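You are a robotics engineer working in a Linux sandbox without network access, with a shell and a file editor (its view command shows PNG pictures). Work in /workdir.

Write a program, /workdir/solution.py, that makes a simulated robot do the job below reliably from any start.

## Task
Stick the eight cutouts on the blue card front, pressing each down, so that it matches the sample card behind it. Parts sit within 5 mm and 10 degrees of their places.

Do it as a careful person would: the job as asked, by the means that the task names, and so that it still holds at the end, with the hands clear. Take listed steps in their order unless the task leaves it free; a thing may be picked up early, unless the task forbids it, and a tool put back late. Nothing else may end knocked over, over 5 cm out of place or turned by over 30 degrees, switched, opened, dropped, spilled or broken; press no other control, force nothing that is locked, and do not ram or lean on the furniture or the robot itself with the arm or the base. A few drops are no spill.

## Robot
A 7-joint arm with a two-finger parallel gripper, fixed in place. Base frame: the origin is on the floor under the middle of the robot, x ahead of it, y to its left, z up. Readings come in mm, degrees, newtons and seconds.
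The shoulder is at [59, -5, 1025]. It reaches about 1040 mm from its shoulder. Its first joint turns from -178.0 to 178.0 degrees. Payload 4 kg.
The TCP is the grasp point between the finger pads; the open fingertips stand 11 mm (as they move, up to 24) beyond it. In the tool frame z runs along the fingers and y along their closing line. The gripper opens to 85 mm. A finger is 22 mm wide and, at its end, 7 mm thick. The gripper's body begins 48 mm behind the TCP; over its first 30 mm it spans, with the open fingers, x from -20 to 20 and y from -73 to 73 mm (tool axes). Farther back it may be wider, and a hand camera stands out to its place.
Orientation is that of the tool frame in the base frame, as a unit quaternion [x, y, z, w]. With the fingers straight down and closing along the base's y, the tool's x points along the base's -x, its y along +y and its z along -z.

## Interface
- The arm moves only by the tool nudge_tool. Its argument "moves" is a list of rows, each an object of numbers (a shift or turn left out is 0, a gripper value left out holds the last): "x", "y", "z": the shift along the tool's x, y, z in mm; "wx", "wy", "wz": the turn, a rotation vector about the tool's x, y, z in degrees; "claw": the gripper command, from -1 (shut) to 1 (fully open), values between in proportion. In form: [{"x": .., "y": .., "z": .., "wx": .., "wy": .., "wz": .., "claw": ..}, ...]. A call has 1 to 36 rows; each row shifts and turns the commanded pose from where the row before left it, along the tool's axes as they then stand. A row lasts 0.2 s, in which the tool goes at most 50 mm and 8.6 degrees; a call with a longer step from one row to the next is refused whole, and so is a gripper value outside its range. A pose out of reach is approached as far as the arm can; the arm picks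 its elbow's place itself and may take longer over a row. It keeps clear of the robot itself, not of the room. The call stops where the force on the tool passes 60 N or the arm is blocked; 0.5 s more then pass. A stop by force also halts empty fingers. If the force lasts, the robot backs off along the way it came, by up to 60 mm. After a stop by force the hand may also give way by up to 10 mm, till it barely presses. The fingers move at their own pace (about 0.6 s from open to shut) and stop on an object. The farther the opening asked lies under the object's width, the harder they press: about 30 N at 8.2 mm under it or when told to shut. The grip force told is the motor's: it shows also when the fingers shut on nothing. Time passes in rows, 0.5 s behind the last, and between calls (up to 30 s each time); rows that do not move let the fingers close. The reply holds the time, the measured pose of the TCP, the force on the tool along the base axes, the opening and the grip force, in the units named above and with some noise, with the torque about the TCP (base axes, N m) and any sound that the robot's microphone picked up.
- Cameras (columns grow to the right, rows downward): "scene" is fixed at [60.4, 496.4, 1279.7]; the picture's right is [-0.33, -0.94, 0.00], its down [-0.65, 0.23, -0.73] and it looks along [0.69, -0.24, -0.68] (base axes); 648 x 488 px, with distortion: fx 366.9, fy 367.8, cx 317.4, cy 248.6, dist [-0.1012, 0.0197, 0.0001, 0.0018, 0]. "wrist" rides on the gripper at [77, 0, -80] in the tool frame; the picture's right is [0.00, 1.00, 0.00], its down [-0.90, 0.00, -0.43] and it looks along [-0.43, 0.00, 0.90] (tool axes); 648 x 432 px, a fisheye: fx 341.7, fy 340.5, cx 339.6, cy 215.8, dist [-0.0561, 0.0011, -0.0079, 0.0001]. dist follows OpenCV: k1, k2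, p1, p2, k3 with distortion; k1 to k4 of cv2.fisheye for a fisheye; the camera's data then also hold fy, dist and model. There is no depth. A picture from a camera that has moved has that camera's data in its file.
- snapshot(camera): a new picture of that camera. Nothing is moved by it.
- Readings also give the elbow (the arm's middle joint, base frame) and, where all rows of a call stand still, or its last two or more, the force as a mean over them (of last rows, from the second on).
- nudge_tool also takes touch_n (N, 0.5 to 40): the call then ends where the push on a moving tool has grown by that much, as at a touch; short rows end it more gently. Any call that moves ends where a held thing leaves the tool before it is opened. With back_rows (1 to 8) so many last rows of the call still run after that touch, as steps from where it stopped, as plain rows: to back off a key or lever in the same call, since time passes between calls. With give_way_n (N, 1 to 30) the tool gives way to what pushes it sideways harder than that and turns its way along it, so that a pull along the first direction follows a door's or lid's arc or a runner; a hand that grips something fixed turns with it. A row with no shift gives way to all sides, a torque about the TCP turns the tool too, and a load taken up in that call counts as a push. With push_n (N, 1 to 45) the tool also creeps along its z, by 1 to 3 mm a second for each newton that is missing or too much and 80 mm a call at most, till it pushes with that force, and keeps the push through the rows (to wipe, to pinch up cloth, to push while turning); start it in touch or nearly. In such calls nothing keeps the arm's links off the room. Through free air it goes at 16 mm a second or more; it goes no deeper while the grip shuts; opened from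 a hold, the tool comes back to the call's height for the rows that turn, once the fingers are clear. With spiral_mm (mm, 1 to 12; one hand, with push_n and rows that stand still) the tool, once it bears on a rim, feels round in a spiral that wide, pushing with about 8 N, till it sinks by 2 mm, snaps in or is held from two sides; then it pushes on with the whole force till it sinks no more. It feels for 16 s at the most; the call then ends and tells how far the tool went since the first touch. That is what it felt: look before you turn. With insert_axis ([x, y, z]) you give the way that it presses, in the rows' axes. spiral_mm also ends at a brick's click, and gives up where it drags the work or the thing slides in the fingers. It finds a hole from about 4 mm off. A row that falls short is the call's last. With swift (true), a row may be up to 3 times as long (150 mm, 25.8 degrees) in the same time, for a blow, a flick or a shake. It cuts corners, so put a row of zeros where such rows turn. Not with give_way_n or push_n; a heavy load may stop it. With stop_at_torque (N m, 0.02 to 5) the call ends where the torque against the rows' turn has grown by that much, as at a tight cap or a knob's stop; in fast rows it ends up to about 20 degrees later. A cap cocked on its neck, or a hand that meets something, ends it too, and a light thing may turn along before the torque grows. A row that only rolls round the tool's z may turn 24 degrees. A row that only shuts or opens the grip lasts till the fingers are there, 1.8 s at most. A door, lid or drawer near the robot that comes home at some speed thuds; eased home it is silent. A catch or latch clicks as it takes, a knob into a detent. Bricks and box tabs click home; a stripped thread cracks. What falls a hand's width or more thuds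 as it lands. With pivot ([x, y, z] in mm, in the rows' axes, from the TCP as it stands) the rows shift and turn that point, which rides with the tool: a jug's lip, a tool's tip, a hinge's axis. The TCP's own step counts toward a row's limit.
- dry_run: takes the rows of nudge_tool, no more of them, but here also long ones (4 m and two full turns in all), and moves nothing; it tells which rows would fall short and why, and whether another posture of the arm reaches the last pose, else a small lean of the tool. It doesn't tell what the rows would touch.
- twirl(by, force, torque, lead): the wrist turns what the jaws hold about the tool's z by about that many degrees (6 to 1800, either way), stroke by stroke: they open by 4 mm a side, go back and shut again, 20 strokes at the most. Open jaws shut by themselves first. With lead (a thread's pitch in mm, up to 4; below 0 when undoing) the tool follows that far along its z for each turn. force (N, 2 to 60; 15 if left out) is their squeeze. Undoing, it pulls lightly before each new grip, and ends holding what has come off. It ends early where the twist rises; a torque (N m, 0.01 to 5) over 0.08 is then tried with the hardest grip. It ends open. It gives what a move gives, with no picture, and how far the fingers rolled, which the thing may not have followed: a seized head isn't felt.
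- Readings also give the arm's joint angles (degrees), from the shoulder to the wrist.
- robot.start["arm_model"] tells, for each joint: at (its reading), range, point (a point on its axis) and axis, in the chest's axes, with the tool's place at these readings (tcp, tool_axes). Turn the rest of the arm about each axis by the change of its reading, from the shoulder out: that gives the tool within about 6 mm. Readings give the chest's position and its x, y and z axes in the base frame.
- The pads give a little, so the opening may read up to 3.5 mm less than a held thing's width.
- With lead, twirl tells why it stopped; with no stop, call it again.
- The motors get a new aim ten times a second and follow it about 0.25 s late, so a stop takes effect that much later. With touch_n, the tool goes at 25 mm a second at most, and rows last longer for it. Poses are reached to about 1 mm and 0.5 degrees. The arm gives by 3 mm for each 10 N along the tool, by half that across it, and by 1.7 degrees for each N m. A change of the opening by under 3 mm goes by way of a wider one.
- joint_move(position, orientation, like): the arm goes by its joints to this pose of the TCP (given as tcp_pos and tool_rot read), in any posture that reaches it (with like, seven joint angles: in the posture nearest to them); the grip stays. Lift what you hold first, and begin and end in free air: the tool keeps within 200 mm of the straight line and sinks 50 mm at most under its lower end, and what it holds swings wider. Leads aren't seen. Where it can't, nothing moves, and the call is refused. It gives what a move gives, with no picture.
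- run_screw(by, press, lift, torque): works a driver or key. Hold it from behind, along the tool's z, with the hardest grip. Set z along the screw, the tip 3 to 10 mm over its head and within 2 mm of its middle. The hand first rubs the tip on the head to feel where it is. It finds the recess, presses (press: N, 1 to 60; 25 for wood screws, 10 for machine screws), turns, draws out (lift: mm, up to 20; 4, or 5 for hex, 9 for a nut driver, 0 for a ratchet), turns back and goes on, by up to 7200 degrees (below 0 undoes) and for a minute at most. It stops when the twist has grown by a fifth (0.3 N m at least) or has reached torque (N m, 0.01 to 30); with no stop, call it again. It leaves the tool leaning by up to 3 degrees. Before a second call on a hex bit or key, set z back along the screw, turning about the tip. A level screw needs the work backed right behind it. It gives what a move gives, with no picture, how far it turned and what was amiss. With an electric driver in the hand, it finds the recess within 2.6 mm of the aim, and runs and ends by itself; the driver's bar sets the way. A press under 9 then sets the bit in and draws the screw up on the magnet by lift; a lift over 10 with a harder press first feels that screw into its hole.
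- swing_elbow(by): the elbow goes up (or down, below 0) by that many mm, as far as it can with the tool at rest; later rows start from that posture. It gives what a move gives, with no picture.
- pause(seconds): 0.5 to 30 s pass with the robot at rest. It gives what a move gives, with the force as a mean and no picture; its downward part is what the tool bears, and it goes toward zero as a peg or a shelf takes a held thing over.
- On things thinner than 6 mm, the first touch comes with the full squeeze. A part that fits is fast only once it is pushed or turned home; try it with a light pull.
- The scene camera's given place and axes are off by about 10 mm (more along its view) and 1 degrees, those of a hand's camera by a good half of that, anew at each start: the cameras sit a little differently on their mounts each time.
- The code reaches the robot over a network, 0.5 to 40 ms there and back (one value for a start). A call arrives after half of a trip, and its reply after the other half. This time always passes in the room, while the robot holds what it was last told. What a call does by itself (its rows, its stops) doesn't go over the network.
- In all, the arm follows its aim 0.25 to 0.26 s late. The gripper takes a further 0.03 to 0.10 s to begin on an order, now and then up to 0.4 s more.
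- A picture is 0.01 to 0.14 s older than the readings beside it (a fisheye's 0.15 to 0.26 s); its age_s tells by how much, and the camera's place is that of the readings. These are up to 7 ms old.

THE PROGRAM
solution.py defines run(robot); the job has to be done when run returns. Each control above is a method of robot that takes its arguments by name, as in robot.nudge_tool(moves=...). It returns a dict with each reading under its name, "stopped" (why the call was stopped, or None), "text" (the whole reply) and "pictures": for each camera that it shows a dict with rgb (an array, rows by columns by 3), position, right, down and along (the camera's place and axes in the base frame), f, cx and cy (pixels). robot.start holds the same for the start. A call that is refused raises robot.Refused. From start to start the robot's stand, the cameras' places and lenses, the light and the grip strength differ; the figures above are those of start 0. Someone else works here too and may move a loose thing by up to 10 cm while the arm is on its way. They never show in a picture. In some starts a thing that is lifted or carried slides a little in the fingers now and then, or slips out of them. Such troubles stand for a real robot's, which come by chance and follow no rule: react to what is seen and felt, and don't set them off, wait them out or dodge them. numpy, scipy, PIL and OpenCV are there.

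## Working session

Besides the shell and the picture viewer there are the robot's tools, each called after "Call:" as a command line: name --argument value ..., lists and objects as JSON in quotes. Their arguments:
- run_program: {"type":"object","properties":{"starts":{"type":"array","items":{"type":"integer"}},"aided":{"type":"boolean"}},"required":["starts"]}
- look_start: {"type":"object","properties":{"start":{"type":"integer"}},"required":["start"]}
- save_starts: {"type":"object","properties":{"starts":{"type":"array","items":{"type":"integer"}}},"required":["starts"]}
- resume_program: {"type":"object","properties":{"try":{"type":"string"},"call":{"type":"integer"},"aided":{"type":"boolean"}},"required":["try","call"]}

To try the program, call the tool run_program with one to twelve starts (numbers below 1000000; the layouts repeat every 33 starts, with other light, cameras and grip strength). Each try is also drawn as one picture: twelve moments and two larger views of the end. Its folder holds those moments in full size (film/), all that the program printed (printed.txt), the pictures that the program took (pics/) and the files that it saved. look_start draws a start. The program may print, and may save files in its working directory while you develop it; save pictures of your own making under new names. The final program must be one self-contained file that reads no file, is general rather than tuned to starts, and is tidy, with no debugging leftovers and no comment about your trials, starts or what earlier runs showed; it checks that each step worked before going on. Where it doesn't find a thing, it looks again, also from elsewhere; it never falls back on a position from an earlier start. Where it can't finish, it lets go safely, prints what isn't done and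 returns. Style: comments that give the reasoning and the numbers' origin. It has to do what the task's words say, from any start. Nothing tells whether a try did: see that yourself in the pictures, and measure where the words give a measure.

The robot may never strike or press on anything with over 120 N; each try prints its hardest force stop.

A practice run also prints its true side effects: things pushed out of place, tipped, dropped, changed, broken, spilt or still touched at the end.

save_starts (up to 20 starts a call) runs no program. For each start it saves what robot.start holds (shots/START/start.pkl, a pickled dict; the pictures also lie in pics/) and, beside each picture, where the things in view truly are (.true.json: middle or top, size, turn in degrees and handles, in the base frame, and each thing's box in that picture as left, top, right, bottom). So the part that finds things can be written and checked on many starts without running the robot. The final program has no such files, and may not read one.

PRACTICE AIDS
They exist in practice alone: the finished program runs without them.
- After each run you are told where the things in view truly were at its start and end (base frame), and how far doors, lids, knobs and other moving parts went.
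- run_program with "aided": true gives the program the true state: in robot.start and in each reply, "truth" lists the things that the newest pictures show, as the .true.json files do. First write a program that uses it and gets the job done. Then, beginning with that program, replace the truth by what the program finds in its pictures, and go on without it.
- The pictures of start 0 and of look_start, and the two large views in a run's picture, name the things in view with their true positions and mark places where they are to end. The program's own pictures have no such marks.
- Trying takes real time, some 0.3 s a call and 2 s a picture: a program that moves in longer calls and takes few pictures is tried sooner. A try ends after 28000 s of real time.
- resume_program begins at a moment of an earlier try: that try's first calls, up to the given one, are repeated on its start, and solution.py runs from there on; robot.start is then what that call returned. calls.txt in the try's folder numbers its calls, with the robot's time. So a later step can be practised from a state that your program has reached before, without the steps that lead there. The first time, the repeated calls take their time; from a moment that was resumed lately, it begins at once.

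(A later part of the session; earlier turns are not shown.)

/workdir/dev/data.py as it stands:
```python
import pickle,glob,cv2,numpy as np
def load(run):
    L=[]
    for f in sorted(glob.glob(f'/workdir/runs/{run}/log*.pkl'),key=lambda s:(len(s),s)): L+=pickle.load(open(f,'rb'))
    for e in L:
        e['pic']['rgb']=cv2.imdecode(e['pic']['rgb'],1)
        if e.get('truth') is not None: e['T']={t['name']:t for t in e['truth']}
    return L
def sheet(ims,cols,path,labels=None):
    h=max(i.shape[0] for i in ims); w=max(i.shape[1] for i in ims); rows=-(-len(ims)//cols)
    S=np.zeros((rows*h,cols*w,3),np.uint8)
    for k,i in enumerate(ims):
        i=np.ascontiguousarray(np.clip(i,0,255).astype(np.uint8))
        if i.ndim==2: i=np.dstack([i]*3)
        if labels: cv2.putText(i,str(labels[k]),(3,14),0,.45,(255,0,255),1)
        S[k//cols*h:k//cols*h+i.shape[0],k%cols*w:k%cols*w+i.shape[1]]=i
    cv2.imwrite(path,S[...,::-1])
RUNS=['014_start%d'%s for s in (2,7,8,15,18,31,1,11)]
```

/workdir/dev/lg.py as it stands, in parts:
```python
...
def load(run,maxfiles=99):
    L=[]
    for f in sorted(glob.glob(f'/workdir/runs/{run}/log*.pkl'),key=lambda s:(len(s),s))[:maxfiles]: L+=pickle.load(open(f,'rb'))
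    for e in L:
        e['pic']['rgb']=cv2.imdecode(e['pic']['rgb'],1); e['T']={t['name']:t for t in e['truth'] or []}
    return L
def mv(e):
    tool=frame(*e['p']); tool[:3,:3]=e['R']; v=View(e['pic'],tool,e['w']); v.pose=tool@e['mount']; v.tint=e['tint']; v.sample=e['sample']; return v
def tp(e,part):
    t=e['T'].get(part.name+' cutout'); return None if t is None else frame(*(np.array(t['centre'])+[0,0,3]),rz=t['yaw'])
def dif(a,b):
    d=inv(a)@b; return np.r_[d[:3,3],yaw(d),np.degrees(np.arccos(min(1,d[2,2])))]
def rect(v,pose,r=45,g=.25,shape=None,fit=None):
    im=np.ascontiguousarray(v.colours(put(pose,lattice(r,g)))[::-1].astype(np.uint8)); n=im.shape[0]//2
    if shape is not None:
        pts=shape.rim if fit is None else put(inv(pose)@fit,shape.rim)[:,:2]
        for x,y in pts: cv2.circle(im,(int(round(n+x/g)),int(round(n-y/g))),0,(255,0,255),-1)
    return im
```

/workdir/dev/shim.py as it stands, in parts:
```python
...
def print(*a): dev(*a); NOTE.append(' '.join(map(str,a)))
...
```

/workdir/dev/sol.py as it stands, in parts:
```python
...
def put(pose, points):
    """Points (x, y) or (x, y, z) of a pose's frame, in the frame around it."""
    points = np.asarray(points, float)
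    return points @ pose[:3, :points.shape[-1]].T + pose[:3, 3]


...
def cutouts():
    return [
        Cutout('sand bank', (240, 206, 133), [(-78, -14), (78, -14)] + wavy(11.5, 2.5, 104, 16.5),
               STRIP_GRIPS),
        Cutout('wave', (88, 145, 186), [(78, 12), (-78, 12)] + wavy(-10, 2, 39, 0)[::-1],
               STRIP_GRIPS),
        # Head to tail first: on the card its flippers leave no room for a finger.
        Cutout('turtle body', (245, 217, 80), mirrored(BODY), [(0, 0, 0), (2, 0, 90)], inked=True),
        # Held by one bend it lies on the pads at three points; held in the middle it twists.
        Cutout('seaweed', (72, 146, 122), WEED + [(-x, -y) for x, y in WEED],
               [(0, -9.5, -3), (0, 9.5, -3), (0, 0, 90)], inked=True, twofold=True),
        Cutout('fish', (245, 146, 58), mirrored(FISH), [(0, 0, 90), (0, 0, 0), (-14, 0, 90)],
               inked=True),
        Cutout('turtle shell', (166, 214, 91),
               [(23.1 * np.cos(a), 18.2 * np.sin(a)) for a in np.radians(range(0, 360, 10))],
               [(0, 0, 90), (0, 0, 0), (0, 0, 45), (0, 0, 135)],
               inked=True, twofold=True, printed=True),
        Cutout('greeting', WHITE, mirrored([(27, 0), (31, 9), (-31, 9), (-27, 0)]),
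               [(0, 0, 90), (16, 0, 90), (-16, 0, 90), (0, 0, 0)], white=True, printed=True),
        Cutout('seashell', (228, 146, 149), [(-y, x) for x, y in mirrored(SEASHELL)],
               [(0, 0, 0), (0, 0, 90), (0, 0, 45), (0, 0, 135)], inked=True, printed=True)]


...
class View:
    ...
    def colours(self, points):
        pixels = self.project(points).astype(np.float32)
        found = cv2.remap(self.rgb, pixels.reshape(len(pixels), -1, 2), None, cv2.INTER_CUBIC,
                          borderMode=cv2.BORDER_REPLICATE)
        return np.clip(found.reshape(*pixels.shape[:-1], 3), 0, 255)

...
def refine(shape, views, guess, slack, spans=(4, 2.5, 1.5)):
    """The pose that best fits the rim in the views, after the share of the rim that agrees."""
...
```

```bash
cd /workdir/dev; sed -n 380,760p sol.py
```

```text
        poses = [search(part, view, plane, reach, turn, part.grain)[1] for view in views]
        if len(views) > 1:
            poses[0][:3, 3] = crossing(views, poses)
        return refine(part, views, poses[0], (5, 5, 1, tilt, tilt, 15))

    # A twofold cutout keeps the nearer of its two turns, so it is never turned round for nothing.
    share, pose = fit(guess, reach, min(turn, 90) if part.twofold else turn, 2)
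    if share < .85:
        # After a fall it may lean on something. More freedom always fits a little better.
        leans = [frame(rx=a) for a in (-50, -25, 25, 50)] + [frame(ry=a) for a in (-25, 25)]
        leaning = best(fit(level(pose) @ lean, 12, 15, 10) for lean in leans)
        share, pose = best([(share, pose), (leaning[0] - .1, leaning[1])])
    inner = put(pose, part.inner)
    inner = inner[views[0].sees(inner)]
    if share < .6 or len(inner) < 10:
        return 0, pose
    colour = np.median(colour_match(views[0].colours(inner), part.colour * views[0].tint))
    return (share + colour if colour > .35 else 0), pose


def print_of(part, view, pose):
    """The fine print on a cutout's face, freed from shading, and where it can be seen."""
    points = put(pose, lattice(part.radius, .4))
    light = np.log(view.colours(points).mean(-1) + 10)
    ink = cv2.GaussianBlur(light, (0, 0), .8) - cv2.GaussianBlur(light, (0, 0), 3)
    return ink, view.sees(points)


def turn_by_print(part, view, pose):
    """How well the print matches the model from the sample, and the pose turned to match it."""
    face = part.depth(lattice(part.radius, .4)) > 1.8

    def unlike(x):                                      # x: two shifts and tens of degrees
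        ink, seen = print_of(part, view, pose @ frame(x[0], x[1], rz=10 * x[2]))
        seen &= face
        return -np.corrcoef(ink[seen], part.model[seen])[0, 1] if seen.sum() > 100 else 0

    turns = (-1, 0, 1) if part.twofold else range(-18, 18)
    first = min(((x, y, turn) for turn in turns for x, y in lattice(1, 1).reshape(-1, 2)), key=unlike)
    fit = minimize(unlike, first, method='Nelder-Mead',
                   options=dict(initial_simplex=first + .4 * np.eye(4, 3), xatol=.03, fatol=.002))
    return -fit.fun, pose @ frame(rz=10 * fit.x[2])


def recognise(part, views, guess, reach, turn=180):
    """A cutout's pose in close views, or None."""
    score, pose = detect(part, views, guess, reach, turn)
    if score and part.printed:
        # The right turn correlates by over 0.7, wrong ones by about 0.5 at most.
        match, pose = turn_by_print(part, views[0], pose)
        score *= match > .6
    return pose if score else None


def at_height(view, pose, height):
    """The level pose that looks the same in the view but lies at a known height."""
    eye, ray = view.pose[:3, 3], pose[:3, 3] - view.pose[:3, 3]
    return frame(*eye + ray * (height - eye[2]) / ray[2], rz=yaw(pose))


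# ---------------------------------------------------------------- moving

def hand(position, angles):
    """The tool's pose. At angles (heading, 0, 0) the fingers point down and close across the
    heading, with the camera behind them; then come pitch and roll."""
    heading, pitch, roll = angles
    return frame(*position, rz=heading) @ frame(rx=roll) @ frame(ry=180 + pitch)


def hull(opening):
    """Points all over the fingers, their knuckles, the gripper's body and the camera."""
    boxes = [((0, 0, 0), (PAD, opening / 2 + 10, tip(opening))),
             ((0, 0, -55), (20, opening / 3 + 45, 25)),
             ((0, 0, -130), (45, 45, 50)),
             ((77, 0, -80), (25, 25, 20))]
    cube = np.array(list(itertools.product((-1, 0, 1), repeat=3)))
    return np.vstack([middle + cube * half for middle, half in boxes])


class Arm:
    def __init__(self, robot):
        self.robot, self.angles, self.held = robot, np.zeros(3), None
        self.shoulder = np.add(robot.start['chest position'], [59, -5, 0])
        self.note(robot.start)

    def note(self, reply):
        """Take in the readings of a reply."""
        self.position, self.opening = np.array(reply['tcp_pos'], float), reply['gripper_width']
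        turn = Rotation.from_quat(reply['tool_rot'])
        self.tool = frame(*self.position, *turn.as_rotvec(degrees=True))
        heading, roll, pitch = (turn * Rotation.from_rotvec([0, np.pi, 0])).as_euler('ZXY', True)
        reached = np.array([self.heading(heading, self.position, 180), pitch, roll])
        # A move cut short leaves the aim where the tool is. Else the commanded angles are kept:
        # chasing the last half degree would only work the play in the joints.
        stopped = reply.get('stopped') or ''
        if stopped or abs(reached - self.angles).max() > 1:
            self.angles = reached
        # With nothing between them the fingers close on to 9 mm under the held width.
        if self.held and (self.opening < self.held - 6 or 'left the tool' in stopped):
            self.held = None
            raise Mishap('it slipped out of the fingers')
        return reply

    def bearing(self, position):
        x, y, _ = position - self.shoulder
        return np.degrees(np.arctan2(y, x))

    def heading(self, wanted, position, limit=150):
        """The nearest heading that the last joint allows there.

        That joint is at its middle when the hand heads for the shoulder. Of its 175 degrees
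        either way, 25 are left for what the elbow's swing adds."""
        middle = self.bearing(position) - 180
        return middle + np.clip((wanted - middle + 180) % 360 - 180, -limit, limit)

    def overreach(self, position, angles):
        """The level shift by which a pose is too far out.

        The wrist is 310 mm behind the TCP and gets 730 mm from the shoulder, arm stretched."""
        wrist = put(hand(position, angles), [0, 0, -310]) - self.shoulder
        room = np.sqrt(max(722 ** 2 - wrist[2] ** 2, 0))
        return wrist * [1, 1, 0] * max(1 - room / norm(wrist[:2]), 0)

    def reaches(self, position, angles):
        return not self.overreach(position, angles).any()

    def unfold(self, position, angles):
        """Go there in the plain elbow-up posture, which heading() and overreach() count on."""
        bearing = self.bearing(position)
        self.note(self.robot.joint_move(
            position=position.tolist(),
            orientation=Rotation.from_matrix(hand(position, angles)[:3, :3]).as_quat().tolist(),
            like=[float(q) for q in (bearing, 35, 0, 70, 0, 75, 180 - bearing + angles[0])]))

    def go(self, position, angles=None, opening=None, step=30., **options):
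        """Move in a straight line and come to rest; True if the arm was stopped on the way."""
        angles = self.angles if angles is None else np.array(angles, float)
        shift, turn = position - self.position, angles - self.angles
        count = int(max(norm(shift) / step, abs(turn).sum() / 8)) + 1
        if count > 34:                                  # a call has 36 rows at most
            return (self.go(position - shift / 2, angles - turn / 2, opening, step, **options)
                    or self.go(position, angles, opening, step, **options))
        rows, last = [], hand(self.position, self.angles)
        for left in np.linspace(1, 0, count + 1)[1:]:
            spot, turned = position - left * shift, angles - left * turn
            goal = hand(spot - self.overreach(spot, turned), turned)
            change, last = inv(last) @ goal, goal
            row = np.r_[change[:3, 3], Rotation.from_matrix(change[:3, :3]).as_rotvec(degrees=True)]
            rows.append(dict(zip(('x', 'y', 'z', 'wx', 'wy', 'wz'), row.tolist())))
        if opening is not None:
            rows[0]['claw'] = opening / 42.5 - 1
        self.angles = angles
        # Two still rows let the arm settle before the moment that the next picture shows.
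        reply = self.note(self.robot.nudge_tool(moves=rows + [{'x': 0}] * 2, **options))
        return bool(reply['stopped'])

    def touch(self, position):
        """Creep there, so that a stop's delay builds up little force; True if something was met."""
        return self.go(position, step=1.5, touch_n=4)

    def grip(self, opening):
        self.note(self.robot.nudge_tool(moves=[{'claw': float(np.clip(opening / 42.5 - 1, -1, 1))}]))

    def push(self, force):
        """Push along the fingers for about two seconds; the force that was felt."""
        reply = self.note(self.robot.nudge_tool(moves=[{'x': 0}] * 10, push_n=force))
        return abs(reply['ft_force'][2])

    def release(self):
        self.held = None
        self.grip(self.opening + 8)


class Grip:
    """Where the hand stands to hold a cutout that lies at a pose.

    way: the pads' middle (x, y) on the cutout and the hand's heading on it.
    pitch: the lean about the closing line. Leaning outward brings the wrist nearer to the
    shoulder and keeps both fingertips at one height.
    """

    def __init__(self, arm, part, pose, way, pitch):
        self.way, self.pitch = way, pitch
        jaw = level(pose @ frame(*way[:2], rz=way[2]))
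        rims = np.vstack([put(inv(jaw) @ pose @ frame(z=z), part.rim) for z in (0, -THICK)])
        _, across, height = rims[abs(rims[:, 0]) < PAD].T
        self.width = np.ptp(across)
        # The fingertips end just over what the cutout lies on, to hold all of its thickness.
        self.jaw = jaw @ frame(0, across.min() + self.width / 2, height.min() + .6)
        self.angles = np.array([arm.heading(yaw(jaw), jaw[:3, 3]), pitch, 0])
        self.short = abs((yaw(jaw) - self.angles[0] + 180) % 360 - 180)
        # A leaning pad holds with its lower corner, so that goes nearer to the middle.
        pad = [-np.clip(.3 * pitch, -5, 5), 0, tip(self.width)]
        self.position = self.jaw[:3, 3] - put(hand((0, 0, 0), self.angles), pad)
        self.position[2] += (PAD - abs(pad[0])) * np.sin(np.radians(abs(pitch)))

    def crowding(self, obstacles, gap):
        """The share of the room that obstacles take from fingers that stand off by gap."""
        # A fingertip is 7 mm thick; 1 mm is added all round for what the measurement is off by.
        room = put(self.jaw, [(x, side * (self.width / 2 + y)) for side in (-1, 1)
                              for x in np.linspace(-PAD - 1, PAD + 1, 7)
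                              for y in np.linspace(1, gap + 8, 4)])
        return sum((shape.depth(put(inv(pose), room)) > 0).mean() for shape, pose in obstacles
                   if pose[2, 3] > self.jaw[2, 3] + 1.5
                   and norm((pose - self.jaw)[:2, 3]) < shape.radius + self.width / 2 + 25)


# ---------------------------------------------------------------- the job

class Job:
    def __init__(self, robot):
        self.robot, self.arm, self.parts = robot, Arm(robot), cutouts()
        self.mount = inv(self.arm.tool) @ View(robot.start['pictures']['wrist']).pose
        self.card = self.sample = None
        self.tint, self.posts = np.ones(3), []

    # ---- getting about and looking

    def clear(self, position, angles, opening=85):
        """Whether the hand keeps off the sample, its two layers of cutouts and its stand."""
        if self.sample is None:
            return True
        x, y, z = put(inv(self.sample) @ hand(position, angles), hull(opening)).T
        return not ((abs(x) < 105) & (y < 75) & (-150 < z) & (z < 18)).any()

    def travel(self, position, angles, opening=None):
        """Go up, across and down; by way of the air over the card if the sample is in between."""
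        arm = self.arm
        start, end = (np.r_[spot[:2], max(spot[2], self.card[2, 3] + CRUISE)]
                      for spot in (arm.position, position))
        stopped = start[2] > arm.position[2] + 1 and arm.go(start, step=10)
        if not all(self.clear(*way, max(arm.opening, opening or 0)) for way in
                   zip(np.linspace(start, end, 20), np.linspace(arm.angles, angles, 20))):
            stopped = stopped or arm.go(put(self.card, [0, 0, 150]), (arm.angles + angles) / 2)
        stopped = stopped or arm.go(end, angles, opening)
        if opening is not None and abs(arm.opening - opening) > 3 and not stopped:
            arm.grip(opening)
        if stopped or (end[2] > position[2] + 1 and arm.go(position, angles)):
            raise Mishap('the arm was stopped on its way')

    def vantage(self, point, distance, sight, heading, pitch=0, roll=0):
        """The TCP's position and angles for a view of a point, leaning outward as reach needs.

        sight is the angle between the line of sight and the fingers; the picture spans from -11
        to 62 degrees, and the fingertips show at 40."""
        heading = self.arm.heading(heading, point)
        outward, sight = np.radians([self.arm.bearing(point) - heading, sight])
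        for back, lean in itertools.product((0, 40, 80), range(0, 40, 2)):
            angles = np.array([heading, pitch - lean * np.cos(outward), roll + lean * np.sin(outward)])
            ray = (distance + back) * np.array([-np.sin(sight), 0, np.cos(sight)])
            position = point - put(hand((0, 0, 0), angles), self.mount[:3, 3] + ray)
            if self.arm.reaches(position, angles) and self.clear(position, angles):
                return position, angles
        raise Mishap('there is no place to look from')

    def look(self):
        picture = self.robot.snapshot(camera='wrist')['pictures']['wrist']
        view = View(picture, self.arm.tool, self.arm.opening)
        view.pose, view.tint, view.sample = view.tool @ self.mount, self.tint, self.sample
        return view

    def look_at(self, point, distance, sight=16, turn=0, pitch=0, roll=0):
        """A view with open fingers, heading along the card or turned from that."""
        self.travel(*self.vantage(point, distance, sight, yaw(self.card) + turn, pitch, roll), 85)
        return self.look()

    # ---- the card and the sample

    def room_views(self):
        """The fixed camera's view, then the hand's, from the height at which it started."""
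        yield View(self.robot.snapshot(camera='scene')['pictures']['scene'])
        for bearing in (0, 45, -45, 90, -90):
            spot = put(frame(rz=bearing), [450, 0, self.robot.start['tcp_pos'][2]])
            self.arm.unfold(spot, (bearing - 90, 0, 0))
            self.arm.go(spot, opening=85)
            yield self.look()

    def find_card(self):
        """Find the card roughly. Its size tells its distance, so heights of tables are tried."""
        for view in self.room_views():
            score, card = best(search(FACE, view, frame(500, 0, height), 550, 90, 5)
                               for height in range(620, 900, 30))
            if score < .6:
                continue
            # The card's top is the side away from the robot, where the sample stands.
            if card[:3, 1] @ (card[:3, 3] - self.arm.shoulder) < 0:
                card = card @ frame(rz=180)
            # From afar the height may be 70 mm too low, so the first stop is a high one.
            position, angles = self.vantage(card[:3, 3], 370, 16, yaw(card))
            self.arm.unfold(position, angles)
            self.arm.go(position, angles, 85)
            view = self.look()
            _, card = best(search(FACE, view, card @ frame(z=rise), 150, 20, 3)
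                           for rise in range(-60, 121, 10))
            share, card = refine(BORDER, [view], card, (10, 10, 10, 2, 2, 10), (6, 4, 3))
            if share > .6:
                self.card = level(card)
                return
        raise Unfinished('the blue card was not found')

    def upright(self, point):
        """The TCP's position and angles that set the shut fingertips on a point of the card."""
        for lean in range(0, 30, 2):
            angles = np.array([self.arm.heading(yaw(self.card), point), 0, lean])
            position = point - put(hand((0, 0, 0), angles), [0, 0, tip(0)])
            if self.arm.reaches(position + 30 * UP, angles):
                return position, angles
        raise Unfinished('the card is out of reach')

    def feel_card(self):
        """Touch the card: the camera, still uncalibrated, may be 20 mm off in its height."""
        position, angles = self.upright(self.card[:3, 3])
        self.travel(position + 35 * UP, angles, 0)
        if not self.arm.touch(position - 30 * UP):
            raise Mishap('the card was not felt where it was seen')
        self.card[2, 3] += self.arm.position[2] - position[2]

    def calibrate(self):
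        """Fit the camera's mount and the card's pose to the card's border in several views.

        Turns of the hand tell the mount's offset from the card's, shifts tell its turn, and
        leans and distances tell its depth."""
        edges, colours = [], []
        for x, y, distance, turn, roll in ((0, 0, 200, -180, 0), (-60, 0, 190, -90, 0),
                                           (60, 0, 190, -90, 0), (0, -60, 200, 0, 0),
                                           (0, 20, 200, 0, 30), (0, 60, 300, 0, 0)):
            view = self.look_at(put(self.card, (x, y)), distance, 16, turn, 0, roll)
            _, seen = best(search(FACE, view, self.card @ frame(z=rise), 40, 5, 2)
                           for rise in range(-20, 21, 5))
            edges.append(Edges(BORDER, view, refine(BORDER, [view], seen, [10] * 6)[1], 1.5))
            face = put(seen, FACE.inner)
            colours.append(view.colours(face[view.sees(face)]))

        def errors(x):
            card, mount = self.card @ frame(x[0], x[1], rz=x[2]), self.mount @ frame(*x[3:])
            return np.concatenate([e.misfit(card, e.view.tool @ mount) for e in edges])

        x = np.zeros(9)
        for scale in (10, .4):
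            x = robust_fit(errors, x, 20, scale)
        if (abs(errors(x)) < .6).sum() < .6 * sum(e.expected for e in edges):
            raise Mishap('the views of the card disagree')
        self.card, self.mount = self.card @ frame(x[0], x[1], rz=x[2]), self.mount @ frame(*x[3:])
        # The card's known colour gives the cast of light and camera; clipped pixels don't count.
        colours = np.vstack(colours)
        cast = colours[colours.max(1) <= max(245, np.percentile(colours.max(1), 5))] / FACE.colour
        self.tint = np.median(cast / cast.mean(1, keepdims=True), axis=0)

    def find_sample(self):
        """Find the card of the same size that leans on its stand behind the blue one."""
        for y, distance, roll in ((60, 300, 0), (120, 300, 25), (120, 360, 10)):
            view = self.look_at(put(self.card, (0, y)), distance, 18, roll=roll)
            planes = [self.card @ frame(0, foot, rx=lean) @ frame(0, 70)
                      for lean in range(30, 76, 5) for foot in range(80, 181, 7)]
            leads = sorted((search(BORDER, view, plane, 40, 0, 2) for plane in planes),
                           key=lambda lead: -lead[0])
            share, sample = best(refine(BORDER, [view], lead, [10] * 6, (6, 4, 3))
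                                 for _, lead in leads[:5])
            if share > .6:
                return sample
        raise Mishap('the sample card was not found')

    def read_sample(self):
        """Read each cutout's place and layer from two close views of the sample."""
        self.sample = None
        sample = self.find_sample()
        lean = np.degrees(np.arccos(sample[2, 2]))
        # The first view sees over the stand's lip. The second is square on to the lower half,
        # where the white greeting must show against the sand and not against white cut sides.
        views = [self.look_at(sample[:3, 3], 215, 19, 0, 0, lean - 5),
                 self.look_at(put(sample, (0, -30)), 200, 17, 0, 15, lean)]
        share, sample = refine(BORDER, views, sample, [10] * 6, (6, 4, 2.5, 1.5))
        if share < .6:
            raise Mishap('the sample card could not be measured')
        # Between the two layers' heights, a view from the front shifts a cutout by little.
        seen = {part: search(part, views[1], sample @ frame(z=1.5 * THICK), 75,
                             90 if part.twofold else 180, part.grain)[1] for part in self.parts}
        for part, other in itertools.permutations(self.parts, 2):
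            if other.area > part.area and other not in part.under and other.depth(
                    put(inv(seen[other]), seen[part][:3, 3])) > 0:
                part.under.append(other)
```

```bash
cd /workdir/dev; sed -n 760,1120p sol.py
```

```text
                part.under.append(other)
                # The lower cutout is known by the colour of what stays uncovered.
                other.inner = other.inner[
                    part.depth(put(inv(seen[part]) @ seen[other], other.inner)) < -1]
        for part in self.parts:
            guess = sample @ raised(inv(sample) @ seen[part], THICK * (1 + len(part.under)))
            share, pose = refine(part, views[1:], guess, (5, 5, .01, .01, .01, 10))
            if share < .5:
                raise Mishap(f'the {part.name} was not found on the sample')
            part.place, part.model = level(inv(sample) @ pose), print_of(part, views[1], pose)[0]
        self.sample = sample
        self.parts.sort(key=lambda part: (len(part.under), -part.area))

    def prepare(self):
        for _ in range(3):
            try:
                self.find_card()
                self.feel_card()
                self.calibrate()
                self.read_sample()
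                self.survey()
                return
            except Mishap as mishap:
                print(f'Starting again: {mishap}.')
                self.arm.go(self.arm.position + 100 * UP)
        raise Unfinished('the card and the sample could not be measured')

    def track_card(self, view):
        """Follow the card, which has a little play in its holders, or find it if it was moved."""
        share, card = refine(BORDER, [view], self.card, (2, 2, .01, .01, .01, 1), (3, 2, 1.5))
        if share < .5:
            view = self.look_at(self.card[:3, 3], 300)
            _, card = search(BORDER, view, self.card, 120, 45, 2)
            share, card = refine(BORDER, [view], card, (5, 5, .01, .01, .01, 5))
        if share < .5:
            raise Mishap('the card is out of sight')
        for part in self.parts:
            if part.pressed:
                part.pose = card @ inv(self.card) @ part.pose
        self.card = raised(level(card), self.card[2, 3])

    # ---- the cutouts

    def wide_view(self, x, y, turn=0):
        """A view of about 400 x 400 mm round a point of the card's plane, and where to search."""
        plane = self.card @ frame(x, y, 8)      # between a cutout on the board and one on a post
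        return self.look_at(plane[:3, 3], 250, 18, turn), plane

    def survey(self):
        """Note where the cutouts lie on either side of the card."""
        views = [self.wide_view(x, 30) for x in (220, -220)]
        for part in self.parts:
            score, pose = best(detect(part, [view], plane, 150) for view, plane in views)
            if score:
                # Each waits on a post of about 0.7 x 0.55 its size, as high as the card's holders.
                part.pose = raised(level(pose), self.card[2, 3] + 5 + THICK)
                post = Shape(WHITE, box(*np.ptp(part.corners, axis=0) * [.7, .55]))
                self.posts.append((post, part.pose @ frame(z=-THICK)))

    def leads(self, part):
        """Places where a cutout may be: where it was, then what ever new wide views show."""
        last = np.zeros(2)
        if part.pose is not None:
            last = put(inv(self.card), part.pose[:3, 3])[:2]
            yield part.pose
        spots = sorted(itertools.product((-360, -200, 0, 200, 360), (-30, 110)),
                       key=lambda spot: norm(spot - last))
        for turn, spot in itertools.product((-180, -90), [last] + spots):
            try:
                view, plane = self.wide_view(*spot, turn)
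            except Mishap:
                continue
            score, pose = detect(part, [view], plane, 180)
            if score:
                yield level(pose)

    def find(self, part):
        """Measure a cutout from nearly straight above, and return that view."""
        distance = 160 + part.radius / 3
        sight = max(10, np.degrees(part.radius / distance) - 7)     # all of it in the picture
        for tries, guess in enumerate(self.leads(part)):
            for _ in range(3):
                view = self.look_at(guess[:3, 3], distance, sight, -90 * (tries % 3))
                pose = recognise(part, [view], guess, 15, 30)
                if pose is None:
                    pose = recognise(part, [view], guess, 120)
                if pose is None:
                    break
                centred, guess = norm((pose - guess)[:2, 3]) < 15, level(pose)
                if centred:
                    part.pose = guess
                    return view
        raise Unfinished(f'the {part.name} was not found')

    def fits(self, part, view, limits):
        """Whether a cutout, as just seen in this view, is within limits of its place."""
        if FACE.depth(put(inv(self.card), part.pose[:3, 3])) < 0:
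            return False
        self.track_card(view)
        goal = self.card @ part.place
        off = inv(goal) @ at_height(view, part.pose, goal[2, 3])
        return norm(off[:2, 3]) < limits[0] and abs(yaw(off)) < limits[1]

    def measure(self, part, above):
        """Get a cutout's height and tilt from a second view, 70 mm beside the one from above."""
        self.travel(self.arm.position - 70 * self.card[:3, 1], self.arm.angles)
        pose = recognise(part, [above, self.look()], part.pose, 20, 15)
        # It can't be lower than on the table, or much higher than on a cutout on a post.
        if pose is None or not -10 < pose[2, 3] - self.card[2, 3] < 25:
            raise Mishap('two views of it disagree')
        part.pose = pose

    def choose_grip(self, part):
        """The best grip for a cutout: where it lies, at its place, and the gap to approach with."""
        arm, ends, options = self.arm, (part.pose, self.card @ part.place), []
        obstacles = self.posts + [(shape, self.card @ pose) for shape, pose in HOLDERS] + [
            (other, other.pose) for other in self.parts
            if other is not part and other.pose is not None]
        for (rank, (x, y, closing)), shift, flip in itertools.product(
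                enumerate(part.grips), (0, -8, 8), (-90, 90)):
            # Shifted along the pads, a grip holds the same points but may miss an obstacle.
            way = (*put(frame(x, y, rz=closing), (0, shift))[:2], closing + flip)
            for pitch in sorted(range(-30, 31, 3), key=abs):
                grips = [Grip(arm, part, pose, way, pitch) for pose in ends]
                if all(arm.reaches(grip.position + 40 * UP, grip.angles)
                       and self.clear(grip.position, grip.angles, grip.width + 12) for grip in grips):
                    break
            else:
                continue
            if grips[0].short > 1:
                continue
            # One rank down is worth 10 degrees of lean; a finger on an obstacle outweighs all
            # ranks. What the last joint can't turn at the place is left to a second grip.
            cost = (rank + abs(shift) / 3 + abs(pitch) / 10 + grips[1].short + (flip > 0) / 100
                    + 6 * part.failures[way[:2], way[2] % 180] + 50 * grips[1].crowding(obstacles, 4))
            options += [(-cost - extra - 200 * grips[0].crowding(obstacles, gap), (*grips, gap))
                        for gap, extra in ((6, 0), (2.5, 1))]
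        if not options:
            raise Unfinished(f'the {part.name} is out of reach')
        return best(options)[1]

    def pick(self, part, grip, gap):
        """Grip a cutout and lift it off."""
        arm, opening = self.arm, min(grip.width + 2 * gap, 85)
        self.travel(grip.position + HOVER * UP, grip.angles, opening)
        if arm.touch(grip.position):
            # The fingers get longer as they close, so they need that much room under them.
            room = .5 + tip(grip.width) - tip(opening)
            if arm.position[2] + room > grip.position[2] + 3:
                raise Mishap('a finger met something beside it')
            arm.go(arm.position + room * UP)
        # 9 mm under the width is the full squeeze; should it slip, the fingers show it.
        arm.grip(grip.width - 9)
        if abs(arm.opening - grip.width) > 4:
            arm.grip(opening)
            raise Mishap('the fingers did not close on it')
        arm.held = arm.opening
        hold = inv(arm.tool) @ part.pose
        if arm.go(arm.position + 10 * UP, step=3, touch_n=20):
            raise Mishap('what the fingers hold does not come up')
        return hold

    def put_down(self, part, grip, hold):
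        """Carry the held cutout to its place and let it go there."""
        arm, goal = self.arm, self.card @ part.place
        try:
            self.travel(grip.position + HOVER * UP, grip.angles)
            # Closing may have turned it and it may have slid since, so measure it in the hand.
            view, expected = self.look(), arm.tool @ hold
            seen = recognise(part, [view], expected, 20, 25)
            seen = at_height(view, expected if seen is None else seen, expected[2, 3])
            hold = inv(arm.tool) @ seen
            heading = arm.heading(arm.angles[0] + yaw(goal) - yaw(seen), arm.position)
            position = goal[:3, 3] - put(frame(rz=heading - arm.angles[0]),
                                         seen[:3, 3] - arm.position)
            arm.go(np.r_[position[:2], arm.position[2]], [heading, grip.pitch, 0])
            if not arm.touch(position - 5 * UP):
                raise Mishap('it did not touch the card')
            arm.release()
        finally:
            part.pose = raised(level(arm.tool @ hold), goal[2, 3])

    def move(self, part, above):
        """Bring a cutout, just seen in the view from above, to its place."""
        self.measure(part, above)
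        here, there, gap = self.choose_grip(part)
        part.failures[here.way[:2], here.way[2] % 180] += 1
        hold = self.pick(part, here, gap)
        part.failures.clear()
        self.put_down(part, there, hold)

    def press(self, part):
        """Press a cutout down with the shut fingertips: a strip in its middle and at both ends."""
        arm, pose = self.arm, raised(part.pose, (self.card @ part.place)[2, 3])
        for x in (0, -.7, .7) if part.radius > 50 else (0,):
            position, angles = self.upright(put(pose, (x * part.radius, 0)))
            self.travel(position + HOVER * UP, angles, 0)
            touched = arm.touch(position - 4 * UP)
            force = arm.push(PRESS) if touched else 0
            height = arm.position[2] - position[2]
            arm.go(arm.position + 12 * UP, step=3)
            if force < PRESS / 2 or abs(height) > THICK / 3:
                return False
        return True

    def let_go(self):
        """Set down whatever is still held, straight below."""
        try:
            if self.arm.held:
                self.arm.touch(np.r_[self.arm.position[:2], self.card[2, 3] - 10])
                self.arm.release()
        except Mishap:
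            pass                                # it has slipped out by itself

    def lay(self, part):
        """Look at a cutout and do what it needs next, until it is pressed down in its place."""
        flat, moves = True, 0
        for _ in range(20):
            try:
                view = self.find(part)
                # Neither peel off a pressed cutout nor go on for ever for the sake of a millimetre.
                if flat and self.fits(part, view, PASS if part.pressed or moves > 3 else GOOD):
                    if part.pressed:
                        return
                    part.pressed = flat = self.press(part)
                else:
                    part.pressed = False
                    self.move(part, view)
                    flat, moves = True, moves + 1
            except Mishap as mishap:
                print(f'Trying the {part.name} again: {mishap}.')
                self.let_go()
        raise Unfinished(f'the {part.name} would not stay in its place')

    def strays(self, parts):
        """Those of the cutouts that a view of the whole card doesn't show in their places."""
        view, strays = self.look_at(self.card[:3, 3], 200), []
        for part in parts:
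            pose = recognise(part, [view], part.pose, 15, 30)
            if pose is not None:
                part.pose = level(pose)
            if pose is None or not self.fits(part, view, PASS):
                strays.append(part)
        return strays

    def assemble(self):
        """Lay all cutouts, the lower layer first, then once more those that were disturbed."""
        todo = self.parts
        for _ in range(3):
            for part in todo:
                try:
                    if all(other.pressed for other in part.under):
                        self.lay(part)
                except Unfinished as trouble:
                    part.pressed = False
                    print(f'Going on with the others: {trouble}.')
            strays = self.strays([part for part in self.parts if part.pressed])
            todo = [part for part in self.parts if part in strays or not part.pressed]
            if not todo:
                return
        raise Unfinished('not in place: ' + ', '.join(part.name for part in todo))


def run(robot):
    job = Job(robot)
    try:
        job.prepare()
        job.assemble()
        # The last look was from above with open fingers, so the hand is clear already.
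        print('All eight cutouts are pressed down in their places.')
    except (Unfinished, Mishap, robot.Refused) as trouble:
        left = ', '.join(part.name for part in job.parts if not part.pressed) or 'the last check'
        print(f'Stopped: {trouble}. Not done: {left}.')
        job.let_go()
        job.arm.go(job.arm.position + 60 * UP)
```

```bash
cd /workdir/dev; cat shim.py; echo ------; cat lg.py; echo -----; cat ed.py; cat build.sh; ls; ls ../runs
```

```text
# ================================================================ DEV SHIM
import pickle, time, traceback, builtins, zlib
DROP=@DROP@
np.set_printoptions(precision=1, suppress=True, linewidth=200)
LOG=[]; TRUTH={}; LINES=[]; CUR=['']; NOTE=[]
def dev(*a): LINES.append(' '.join(map(str,a)))
def print(*a): dev(*a); NOTE.append(' '.join(map(str,a)))
class Spy:
    def __init__(s,robot):
        s.r=robot; s.start=robot.start; s.Refused=robot.Refused; s.t=0; s.drop=False; s.dropped=set(); s.n=0; s.fmax=0
        s.rng=np.random.default_rng(zlib.crc32(robot.start['pictures']['wrist']['rgb'].tobytes()))
    def __getattr__(s,n):
        f=getattr(s.r,n)
        def g(**k):
            fake=False; s.n+=1
            if s.drop and n=='nudge_tool' and 'touch_n' not in k and sum(np.hypot(m.get('x',0),m.get('y',0)) for m in k['moves'])>60:
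                rows=k['moves']; s.drop=False; fake=True
                i=int(s.rng.integers(0,2)) if s.rng.random()<.6 else int(s.rng.integers(0,len(rows)-2))
                rows[i]['claw']=min(1,(s.last_w+14)/42.5-1); k['moves']=rows[:i+5]
                if i==0:
                    c=s.rng.uniform(.1,1)
                    for q in 'xy': rows[0][q]*=c; rows[1][q]*=c
            r=f(**k); s.last=r; s.last_w=r.get('gripper_width',getattr(s,'last_w',0))
            if fake: r=dict(r,stopped='(test) the held thing left the tool')
            if 'time' in r: s.t=r['time']
            if 'ft_force' in r: s.fmax=max(s.fmax,norm(r['ft_force']))
            if 'out of reach' in r['text']: print('   SHORT',r['text'][:200])
            if r['stopped'] and ('touch_n' not in k or k['touch_n']>10) and not fake: print('   STOP',s.n,r['stopped'][:70])
            if n=='snapshot':
                s.truth=r.get('truth') or []; TRUTH.update({t['name']:t for t in s.truth})
            return r
        return g
def tpose(part):
    t=TRUTH.get(part.name+' cutout')
    return None if t is None else frame(*(np.array(t['centre'])+[0,0,3]),rz=t['yaw'])
def ttilt(part): return TRUTH.get(part.name+' cutout',{}).get('tilt')
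def dif(a,b):
    if a is None or b is None: return None
    d=inv(a)@b; return np.r_[d[:3,3],yaw(d)]
def wrap(cls,name,after):
    f=getattr(cls,name)
    def g(self,*a,**k):
        r=f(self,*a,**k); after(self,r,*a,**k); return r
    setattr(cls,name,g)
def _look(j,v):
    pic=dict(v.lens); pic['rgb']=cv2.imencode('.png',pic['rgb'])[1]
    tag='/'.join(f.name for f in traceback.extract_stack() if f.name not in('g','_look','look_at','run','_run','<module>','<listcomp>','lay'))[-40:]
    LOG.append(dict(pic=pic,truth=j.robot.truth,p=v.tool[:3,3],R=v.tool[:3,:3],w=v.opening,tag=tag+' '+CUR[0],mount=j.mount,tint=j.tint,sample=j.sample,card=j.card,call=j.robot.n))
wrap(Job,'look',_look)
wrap(Job,'find_card',lambda j,r:dev('card',j.card[:3,3],yaw(j.card)))
wrap(Job,'feel_card',lambda j,r:dev('felt',j.card[:3,3]))
wrap(Job,'calibrate',lambda j,r:dev('cal',j.card[:3,3],round(yaw(j.card),2),'mount',j.mount[:3,3],'tint',j.tint*100))
wrap(Job,'read_sample',lambda j,r:dev('sample',(inv(j.card)@j.sample)[:3,3],' '.join(p.name[-5:]+str(dif(np.eye(4),p.place)) for p in j.parts)))
wrap(Job,'survey',lambda j,r:dev('survey',' '.join(p.name[-5:]+str(dif(tpose(p),p.pose)) for p in j.parts)))
def _fits(j,r,p,v,lim):
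    if FACE.depth(put(inv(j.card),p.pose[:3,3]))<0: return
    g=j.card@p.place; dev('  fits',p.name,r,'seen',dif(g,at_height(v,p.pose,g[2,3])),'true',dif(g,tpose(p)),'card',j.card[:2,3],round(yaw(j.card),1))
wrap(Job,'fits',_fits)
wrap(Job,'measure',lambda j,r,p,v:dev(f'{j.robot.t:.0f}s call {j.robot.n} log {len(LOG)-1} measure',p.name,'err',dif(tpose(p),p.pose),'tilt %.0f true'%np.degrees(np.arccos(min(1,p.pose[2,2]))),ttilt(p),'at',dif(j.card,p.pose)))
wrap(Job,'choose_grip',lambda j,r,p:dev('  grip',np.array(r[0].way),r[0].angles,'gap',r[2],'width %.1f'%r[0].width))
def _pick(j,r,p,g,gap):
    dev('  held %.1f'%j.arm.opening)
    if DROP and p.name not in j.robot.dropped: j.robot.dropped.add(p.name); j.robot.drop=True
wrap(Job,'pick',_pick)
wrap(Arm,'push',lambda a,r,f:dev('  push',r,a.robot.last['ft_force'],a.position[2]))
_lay=Job.lay
def lay(j,p): CUR[0]=p.name; return _lay(j,p)
Job.lay=lay
_rec=recognise
def recognise(part,views,guess,reach,turn=180):
    r=_rec(part,views,guess,reach,turn)
    if r is None: dev('  not recognised',part.name,reach,'log',len(LOG)-1,'guess off',dif(tpose(part),guess),'tilt',ttilt(part))
    elif reach==20 and turn==25: dev('  hand: seen',dif(guess,at_height(views[0],r,guess[2,3])),'true',dif(guess,tpose(part)),ttilt(part))
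    return r
_run=run
def run(robot):
    spy=Spy(robot); t0=time.process_time()
    try: _run(spy)
    finally:
        builtins.print('; '.join(f'{k} x{n}' if n>1 else k for k,n in Counter(NOTE).items() if not(DROP and 'slipped' in k))[-700:])
        builtins.print('cpu',round(time.process_time()-t0),'pictures',len(LOG),'fmax',round(spy.fmax))
        open('dev.txt','w').write('\n'.join(LINES)+'\n')
        for i in range(0,min(len(LOG),240),30): pickle.dump(LOG[i:i+30],open(f'log{i//30}.pkl','wb'))
------
import sys,pickle,glob,cv2,numpy as np
sys.path.insert(0,'/workdir/dev')
from sol import *
import sol
from data import sheet
np.set_printoptions(precision=2,suppress=True,linewidth=200)
def load(run,maxfiles=99):
    L=[]
    for f in sorted(glob.glob(f'/workdir/runs/{run}/log*.pkl'),key=lambda s:(len(s),s))[:maxfiles]: L+=pickle.load(open(f,'rb'))
    for e in L:
        e['pic']['rgb']=cv2.imdecode(e['pic']['rgb'],1); e['T']={t['name']:t for t in e['truth'] or []}
    return L
def mv(e):
    tool=frame(*e['p']); tool[:3,:3]=e['R']; v=View(e['pic'],tool,e['w']); v.pose=tool@e['mount']; v.tint=e['tint']; v.sample=e['sample']; return v
def tp(e,part):
    t=e['T'].get(part.name+' cutout'); return None if t is None else frame(*(np.array(t['centre'])+[0,0,3]),rz=t['yaw'])
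def dif(a,b):
    d=inv(a)@b; return np.r_[d[:3,3],yaw(d),np.degrees(np.arccos(min(1,d[2,2])))]
def rect(v,pose,r=45,g=.25,shape=None,fit=None):
    im=np.ascontiguousarray(v.colours(put(pose,lattice(r,g)))[::-1].astype(np.uint8)); n=im.shape[0]//2
    if shape is not None:
        pts=shape.rim if fit is None else put(inv(pose)@fit,shape.rim)[:,:2]
        for x,y in pts: cv2.circle(im,(int(round(n+x/g)),int(round(n-y/g))),0,(255,0,255),-1)
    return im
-----
import re
class Ed:
    def __init__(s,f='/workdir/dev/sol.py'): s.f=f; s.t=open(f).read()
    def rep(s,a,b):
        assert s.t.count(a)==1,(s.t.count(a),a); s.t=s.t.replace(a,b)
    def block(s,a,b,new):
        assert s.t.count(a)==1,(s.t.count(a),a); i=s.t.index(a); j=s.t.index(b,i+1); s.t=s.t[:i]+new+s.t[j:]
    def save(s): open(s.f,'w').write(s.t)
#!/bin/bash
cd /workdir/dev; (cat sol.py; sed "s/@DROP@/${1:-0}/" shim.py) > ../solution.py; python -m py_compile ../solution.py
aided.py
aided2.py
aided3.py
ba.py
ba3.pkl
base.py
build.sh
cam.py
card.png
col.py
data.py
ed.py
kin.py
lg.py
mounts.pkl
p_body0.png
p_body1.png
p_body2.png
p_fish0.png
p_greet0.png
p_sand0.png
p_sand1.png
p_sea0.png
p_shell0.png
p_wave0.png
p_wave1.png
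p_weed0.png
rect1.py
samp.py
shapes.py
shim.py
sol.py
sol_half.py
sol_v1.py
t1.py
t2.py
t3.py
t4.py
t5.py
t6.py
t7.py
t8.py
t9.py
v.png
vis.py
002_start1
004_start0
005_start3
006_start4
007_start4
008_start0
009_start0
010_start0
011_start0
012_start0
013_start1
013_start15
013_start2
013_start22
013_start31
013_start6
013_start7
013_start8
014_start1
014_start11
014_start15
014_start18
014_start2
014_start31
014_start7
014_start8
015_start0
016_start0
017_start1
017_start15
017_start18
017_start2
017_start22
017_start31
017_start7
017_start8
018_start15
018_start18
018_start22
018_start7
```

```bash
cd /workdir/dev; cat > e1.py <<'E'
from lg import *
parts={p.name:p for p in cutouts()}
ims=[]
for run in ['017_start1','017_start8','017_start18','017_start31']:
    L=load(run)
    for name in ['turtle body','fish','seashell']:
        p=parts[name]
        es=[e for e in L if e['tag'].endswith(name) and 'find' in e['tag']]
        e=es[0]; v=mv(e); t=tp(e,p)
        s,pose=refine(p,[v],t,(5,5,1,2,2,15))
        print(run,name,round(s,2),dif(t,pose))
        r=p.radius+5
        ims.append(cv2.resize(rect(v,pose,r,r/160,p),(320,320)))
rows=[np.hstack(ims[i::3]) for i in range(3)]
cv2.imwrite('v.png',np.vstack(rows)[...,::-1])
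E
python e1.py
```

```text
017_start1 turtle body 0.62 [ 0.54 -0.68 -0.83 -0.64  2.62]
017_start1 fish 0.85 [0.66 0.55 0.29 2.17 0.22]
017_start1 seashell 1.0 [ 0.08 -0.4   0.01 -0.79  0.09]
017_start8 turtle body 0.92 [0.53 0.54 0.46 0.16 0.49]
017_start8 fish 0.64 [ 0.52 -0.37 -0.15 -4.45  0.22]
017_start8 seashell 1.0 [0.28 0.22 0.14 0.55 0.17]
017_start18 turtle body 0.68 [ 0.88  0.24 -0.9   0.45  2.33]
017_start18 fish 0.78 [ 0.77  1.38  0.09 -0.23  0.09]
017_start18 seashell 1.0 [-0.04 -0.04  0.08 -1.49  0.02]
017_start31 turtle body 0.68 [ 1.45  0.1  -1.21  0.15  2.59]
017_start31 fish 0.71 [1.08 0.81 0.18 1.69 0.15]
017_start31 seashell 1.0 [ 0.75  0.38  0.08 -1.9   0.1 ]
```

View /workdir/dev/v.png

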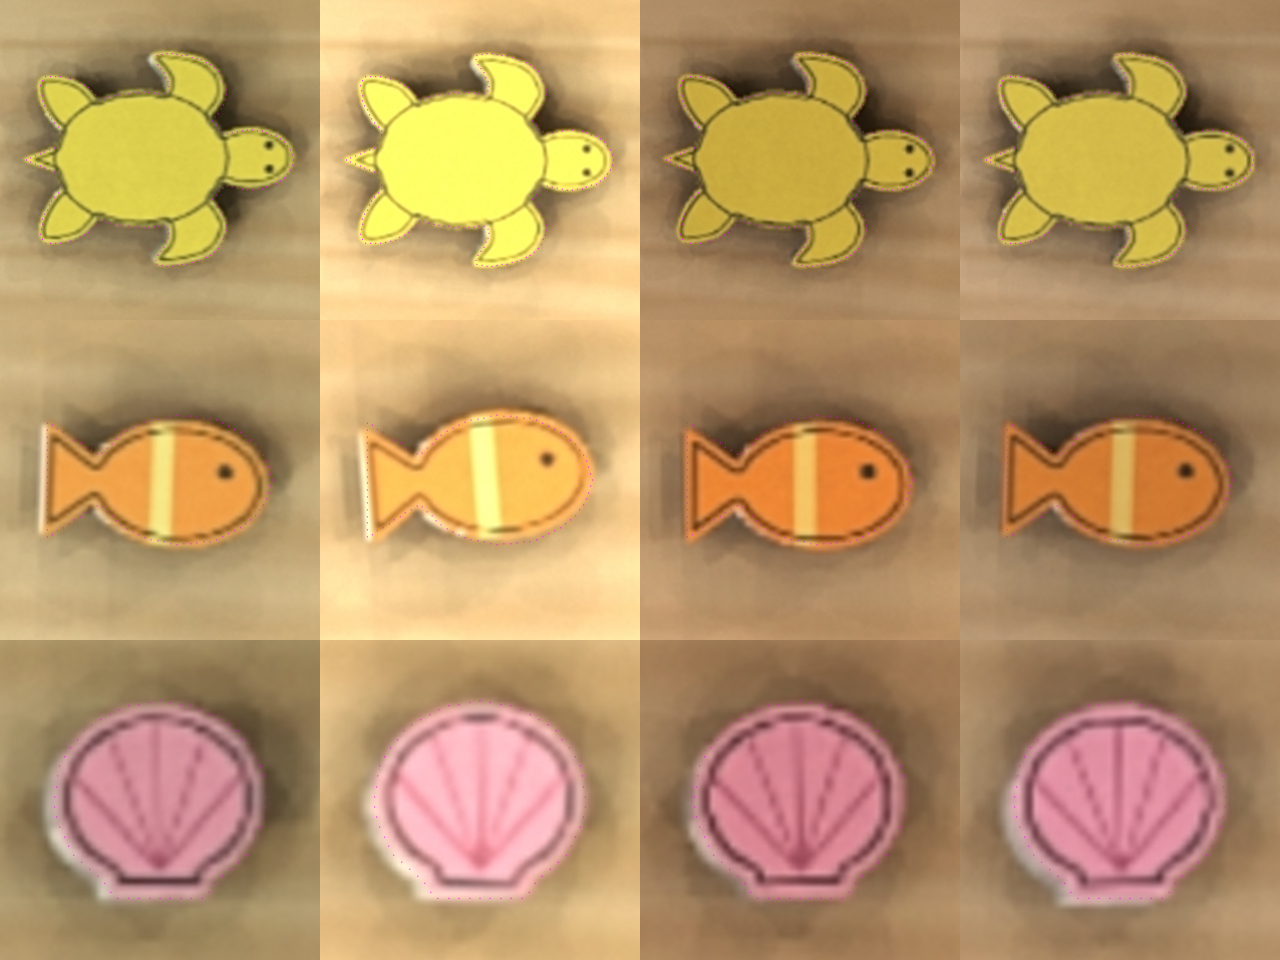

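```bash
cd /workdir/dev; cat > cache.py <<'E'
# cache of close views of parts with truth
from lg import *
import os
out=[]
for run in sorted(os.listdir('/workdir/runs')):
    if run[:3] not in ('016','017','018'): continue
    L=load(run)
    for i,e in enumerate(L):
        e['run']=run; e['i']=i; e.pop('truth')
        e['pic']['rgb']=cv2.imencode('.png',e['pic']['rgb'])[1]
        out.append(e)
pickle.dump(out,open('all.pkl','wb')); print(len(out))
from collections import Counter
print(Counter(e['tag'].split(' ')[0] for e in out))
E
python cache.py; ls -la all.pkl; nproc; free -g
```

```text
1727
Counter({'_as_main/_run_code/assemble/lay/lay/find': 453, 'de/assemble/lay/lay/find/leads/wide_view': 377, 'n_module_as_main/_run_code/assemble/find': 190, '_as_main/_run_code/assemble/lay/lay/pick': 163, '/_run_code/assemble/find/leads/wide_view': 158, '_as_main/_run_code/assemble/move/measure': 87, 'main/_run_code/assemble/lay/lay/put_down': 81, 'dule_as_main/_run_code/prepare/calibrate': 78, 'as_main/_run_code/assemble/move/put_down': 40, 'le_as_main/_run_code/prepare/read_sample': 26, '_main/_run_code/prepare/survey/wide_view': 26, 'module_as_main/_run_code/assemble/strays': 22, 'dule_as_main/_run_code/prepare/find_card': 13, 'run_code/prepare/read_sample/find_sample': 13})
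-rw-r--r-- 1 agent agent 670665479 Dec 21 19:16 all.pkl
2
               total        used        free      shared  buff/cache   available
Mem:               3           0           2           0           1           3
Swap:              0           0           0
```

```bash
cd /workdir/dev; cat > cache2.py <<'E'
from lg import *
A=pickle.load(open('all.pkl','rb'))
parts={p.name:p for p in cutouts()}
from collections import defaultdict
D=defaultdict(list)
for e in A:
    t=e['tag'].split(' ',1); kind=t[0].split('/')[-1]; name=t[1] if len(t)>1 else ''
    e['kind']=kind
    if kind=='read_sample': D['sample'].append(e)
    if name in parts and kind in('find','measure','pick','put_down') and tp(e,parts[name]) is not None: D[name].append(e)
for k,v in D.items():
    print(k,len(v),Counter(e['kind'] for e in v)); pickle.dump(v,open('c_'+k.replace(' ','_')+'.pkl','wb'))
E
python cache2.py; rm all.pkl
cat >> lg.py <<'E'
def cached(name):
    L=pickle.load(open('/workdir/dev/c_'+name.replace(' ','_')+'.pkl','rb'))
    for e in L: e['pic']['rgb']=cv2.imdecode(e['pic']['rgb'],1)
    return L
PARTS={p.name:p for p in cutouts()}
def flat(e,p): return (e['T'][p.name+' cutout'].get('tilt') or 0)<2
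E
cat > e2.py <<'E'
from lg import *
ims=[]
for name in ['turtle body','fish','seashell','seaweed','turtle shell']:
    p=PARTS[name]; L=[e for e in cached(name) if e['kind']=='find' and flat(e,p)]
    row=[]
    for e in L[::max(1,len(L)//6)][:6]:
        v=mv(e); t=tp(e,p); s,pose=refine(p,[v],t,(5,5,.01,.01,.01,.01))
        steps=np.arange(-4,4,.1); lines=p.rim[:,None]+steps[:,None]*p.normals[:,None]
        im=v.colours(put(pose,lines)).astype(np.uint8); im=cv2.resize(im,(200,200),interpolation=cv2.INTER_NEAREST); im[::8,100]=(255,0,255)
        row.append(im)
    ims.append(np.hstack(row))
cv2.imwrite('v.png',np.vstack(ims)[...,::-1])
E
python e2.py
```

```text
sample 26 Counter({'read_sample': 26})
sand bank 91 Counter({'find': 54, 'put_down': 16, 'measure': 11, 'pick': 10})
wave 246 Counter({'find': 156, 'pick': 67, 'put_down': 14, 'measure': 9})
turtle body 89 Counter({'find': 51, 'put_down': 17, 'pick': 11, 'measure': 10})
seaweed 81 Counter({'find': 49, 'put_down': 14, 'pick': 9, 'measure': 9})
fish 87 Counter({'find': 53, 'put_down': 13, 'measure': 12, 'pick': 9})
turtle shell 94 Counter({'find': 54, 'put_down': 16, 'measure': 13, 'pick': 11})
greeting 243 Counter({'find': 176, 'pick': 36, 'put_down': 17, 'measure': 14})
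seashell 83 Counter({'find': 50, 'put_down': 14, 'pick': 10, 'measure': 9})
```

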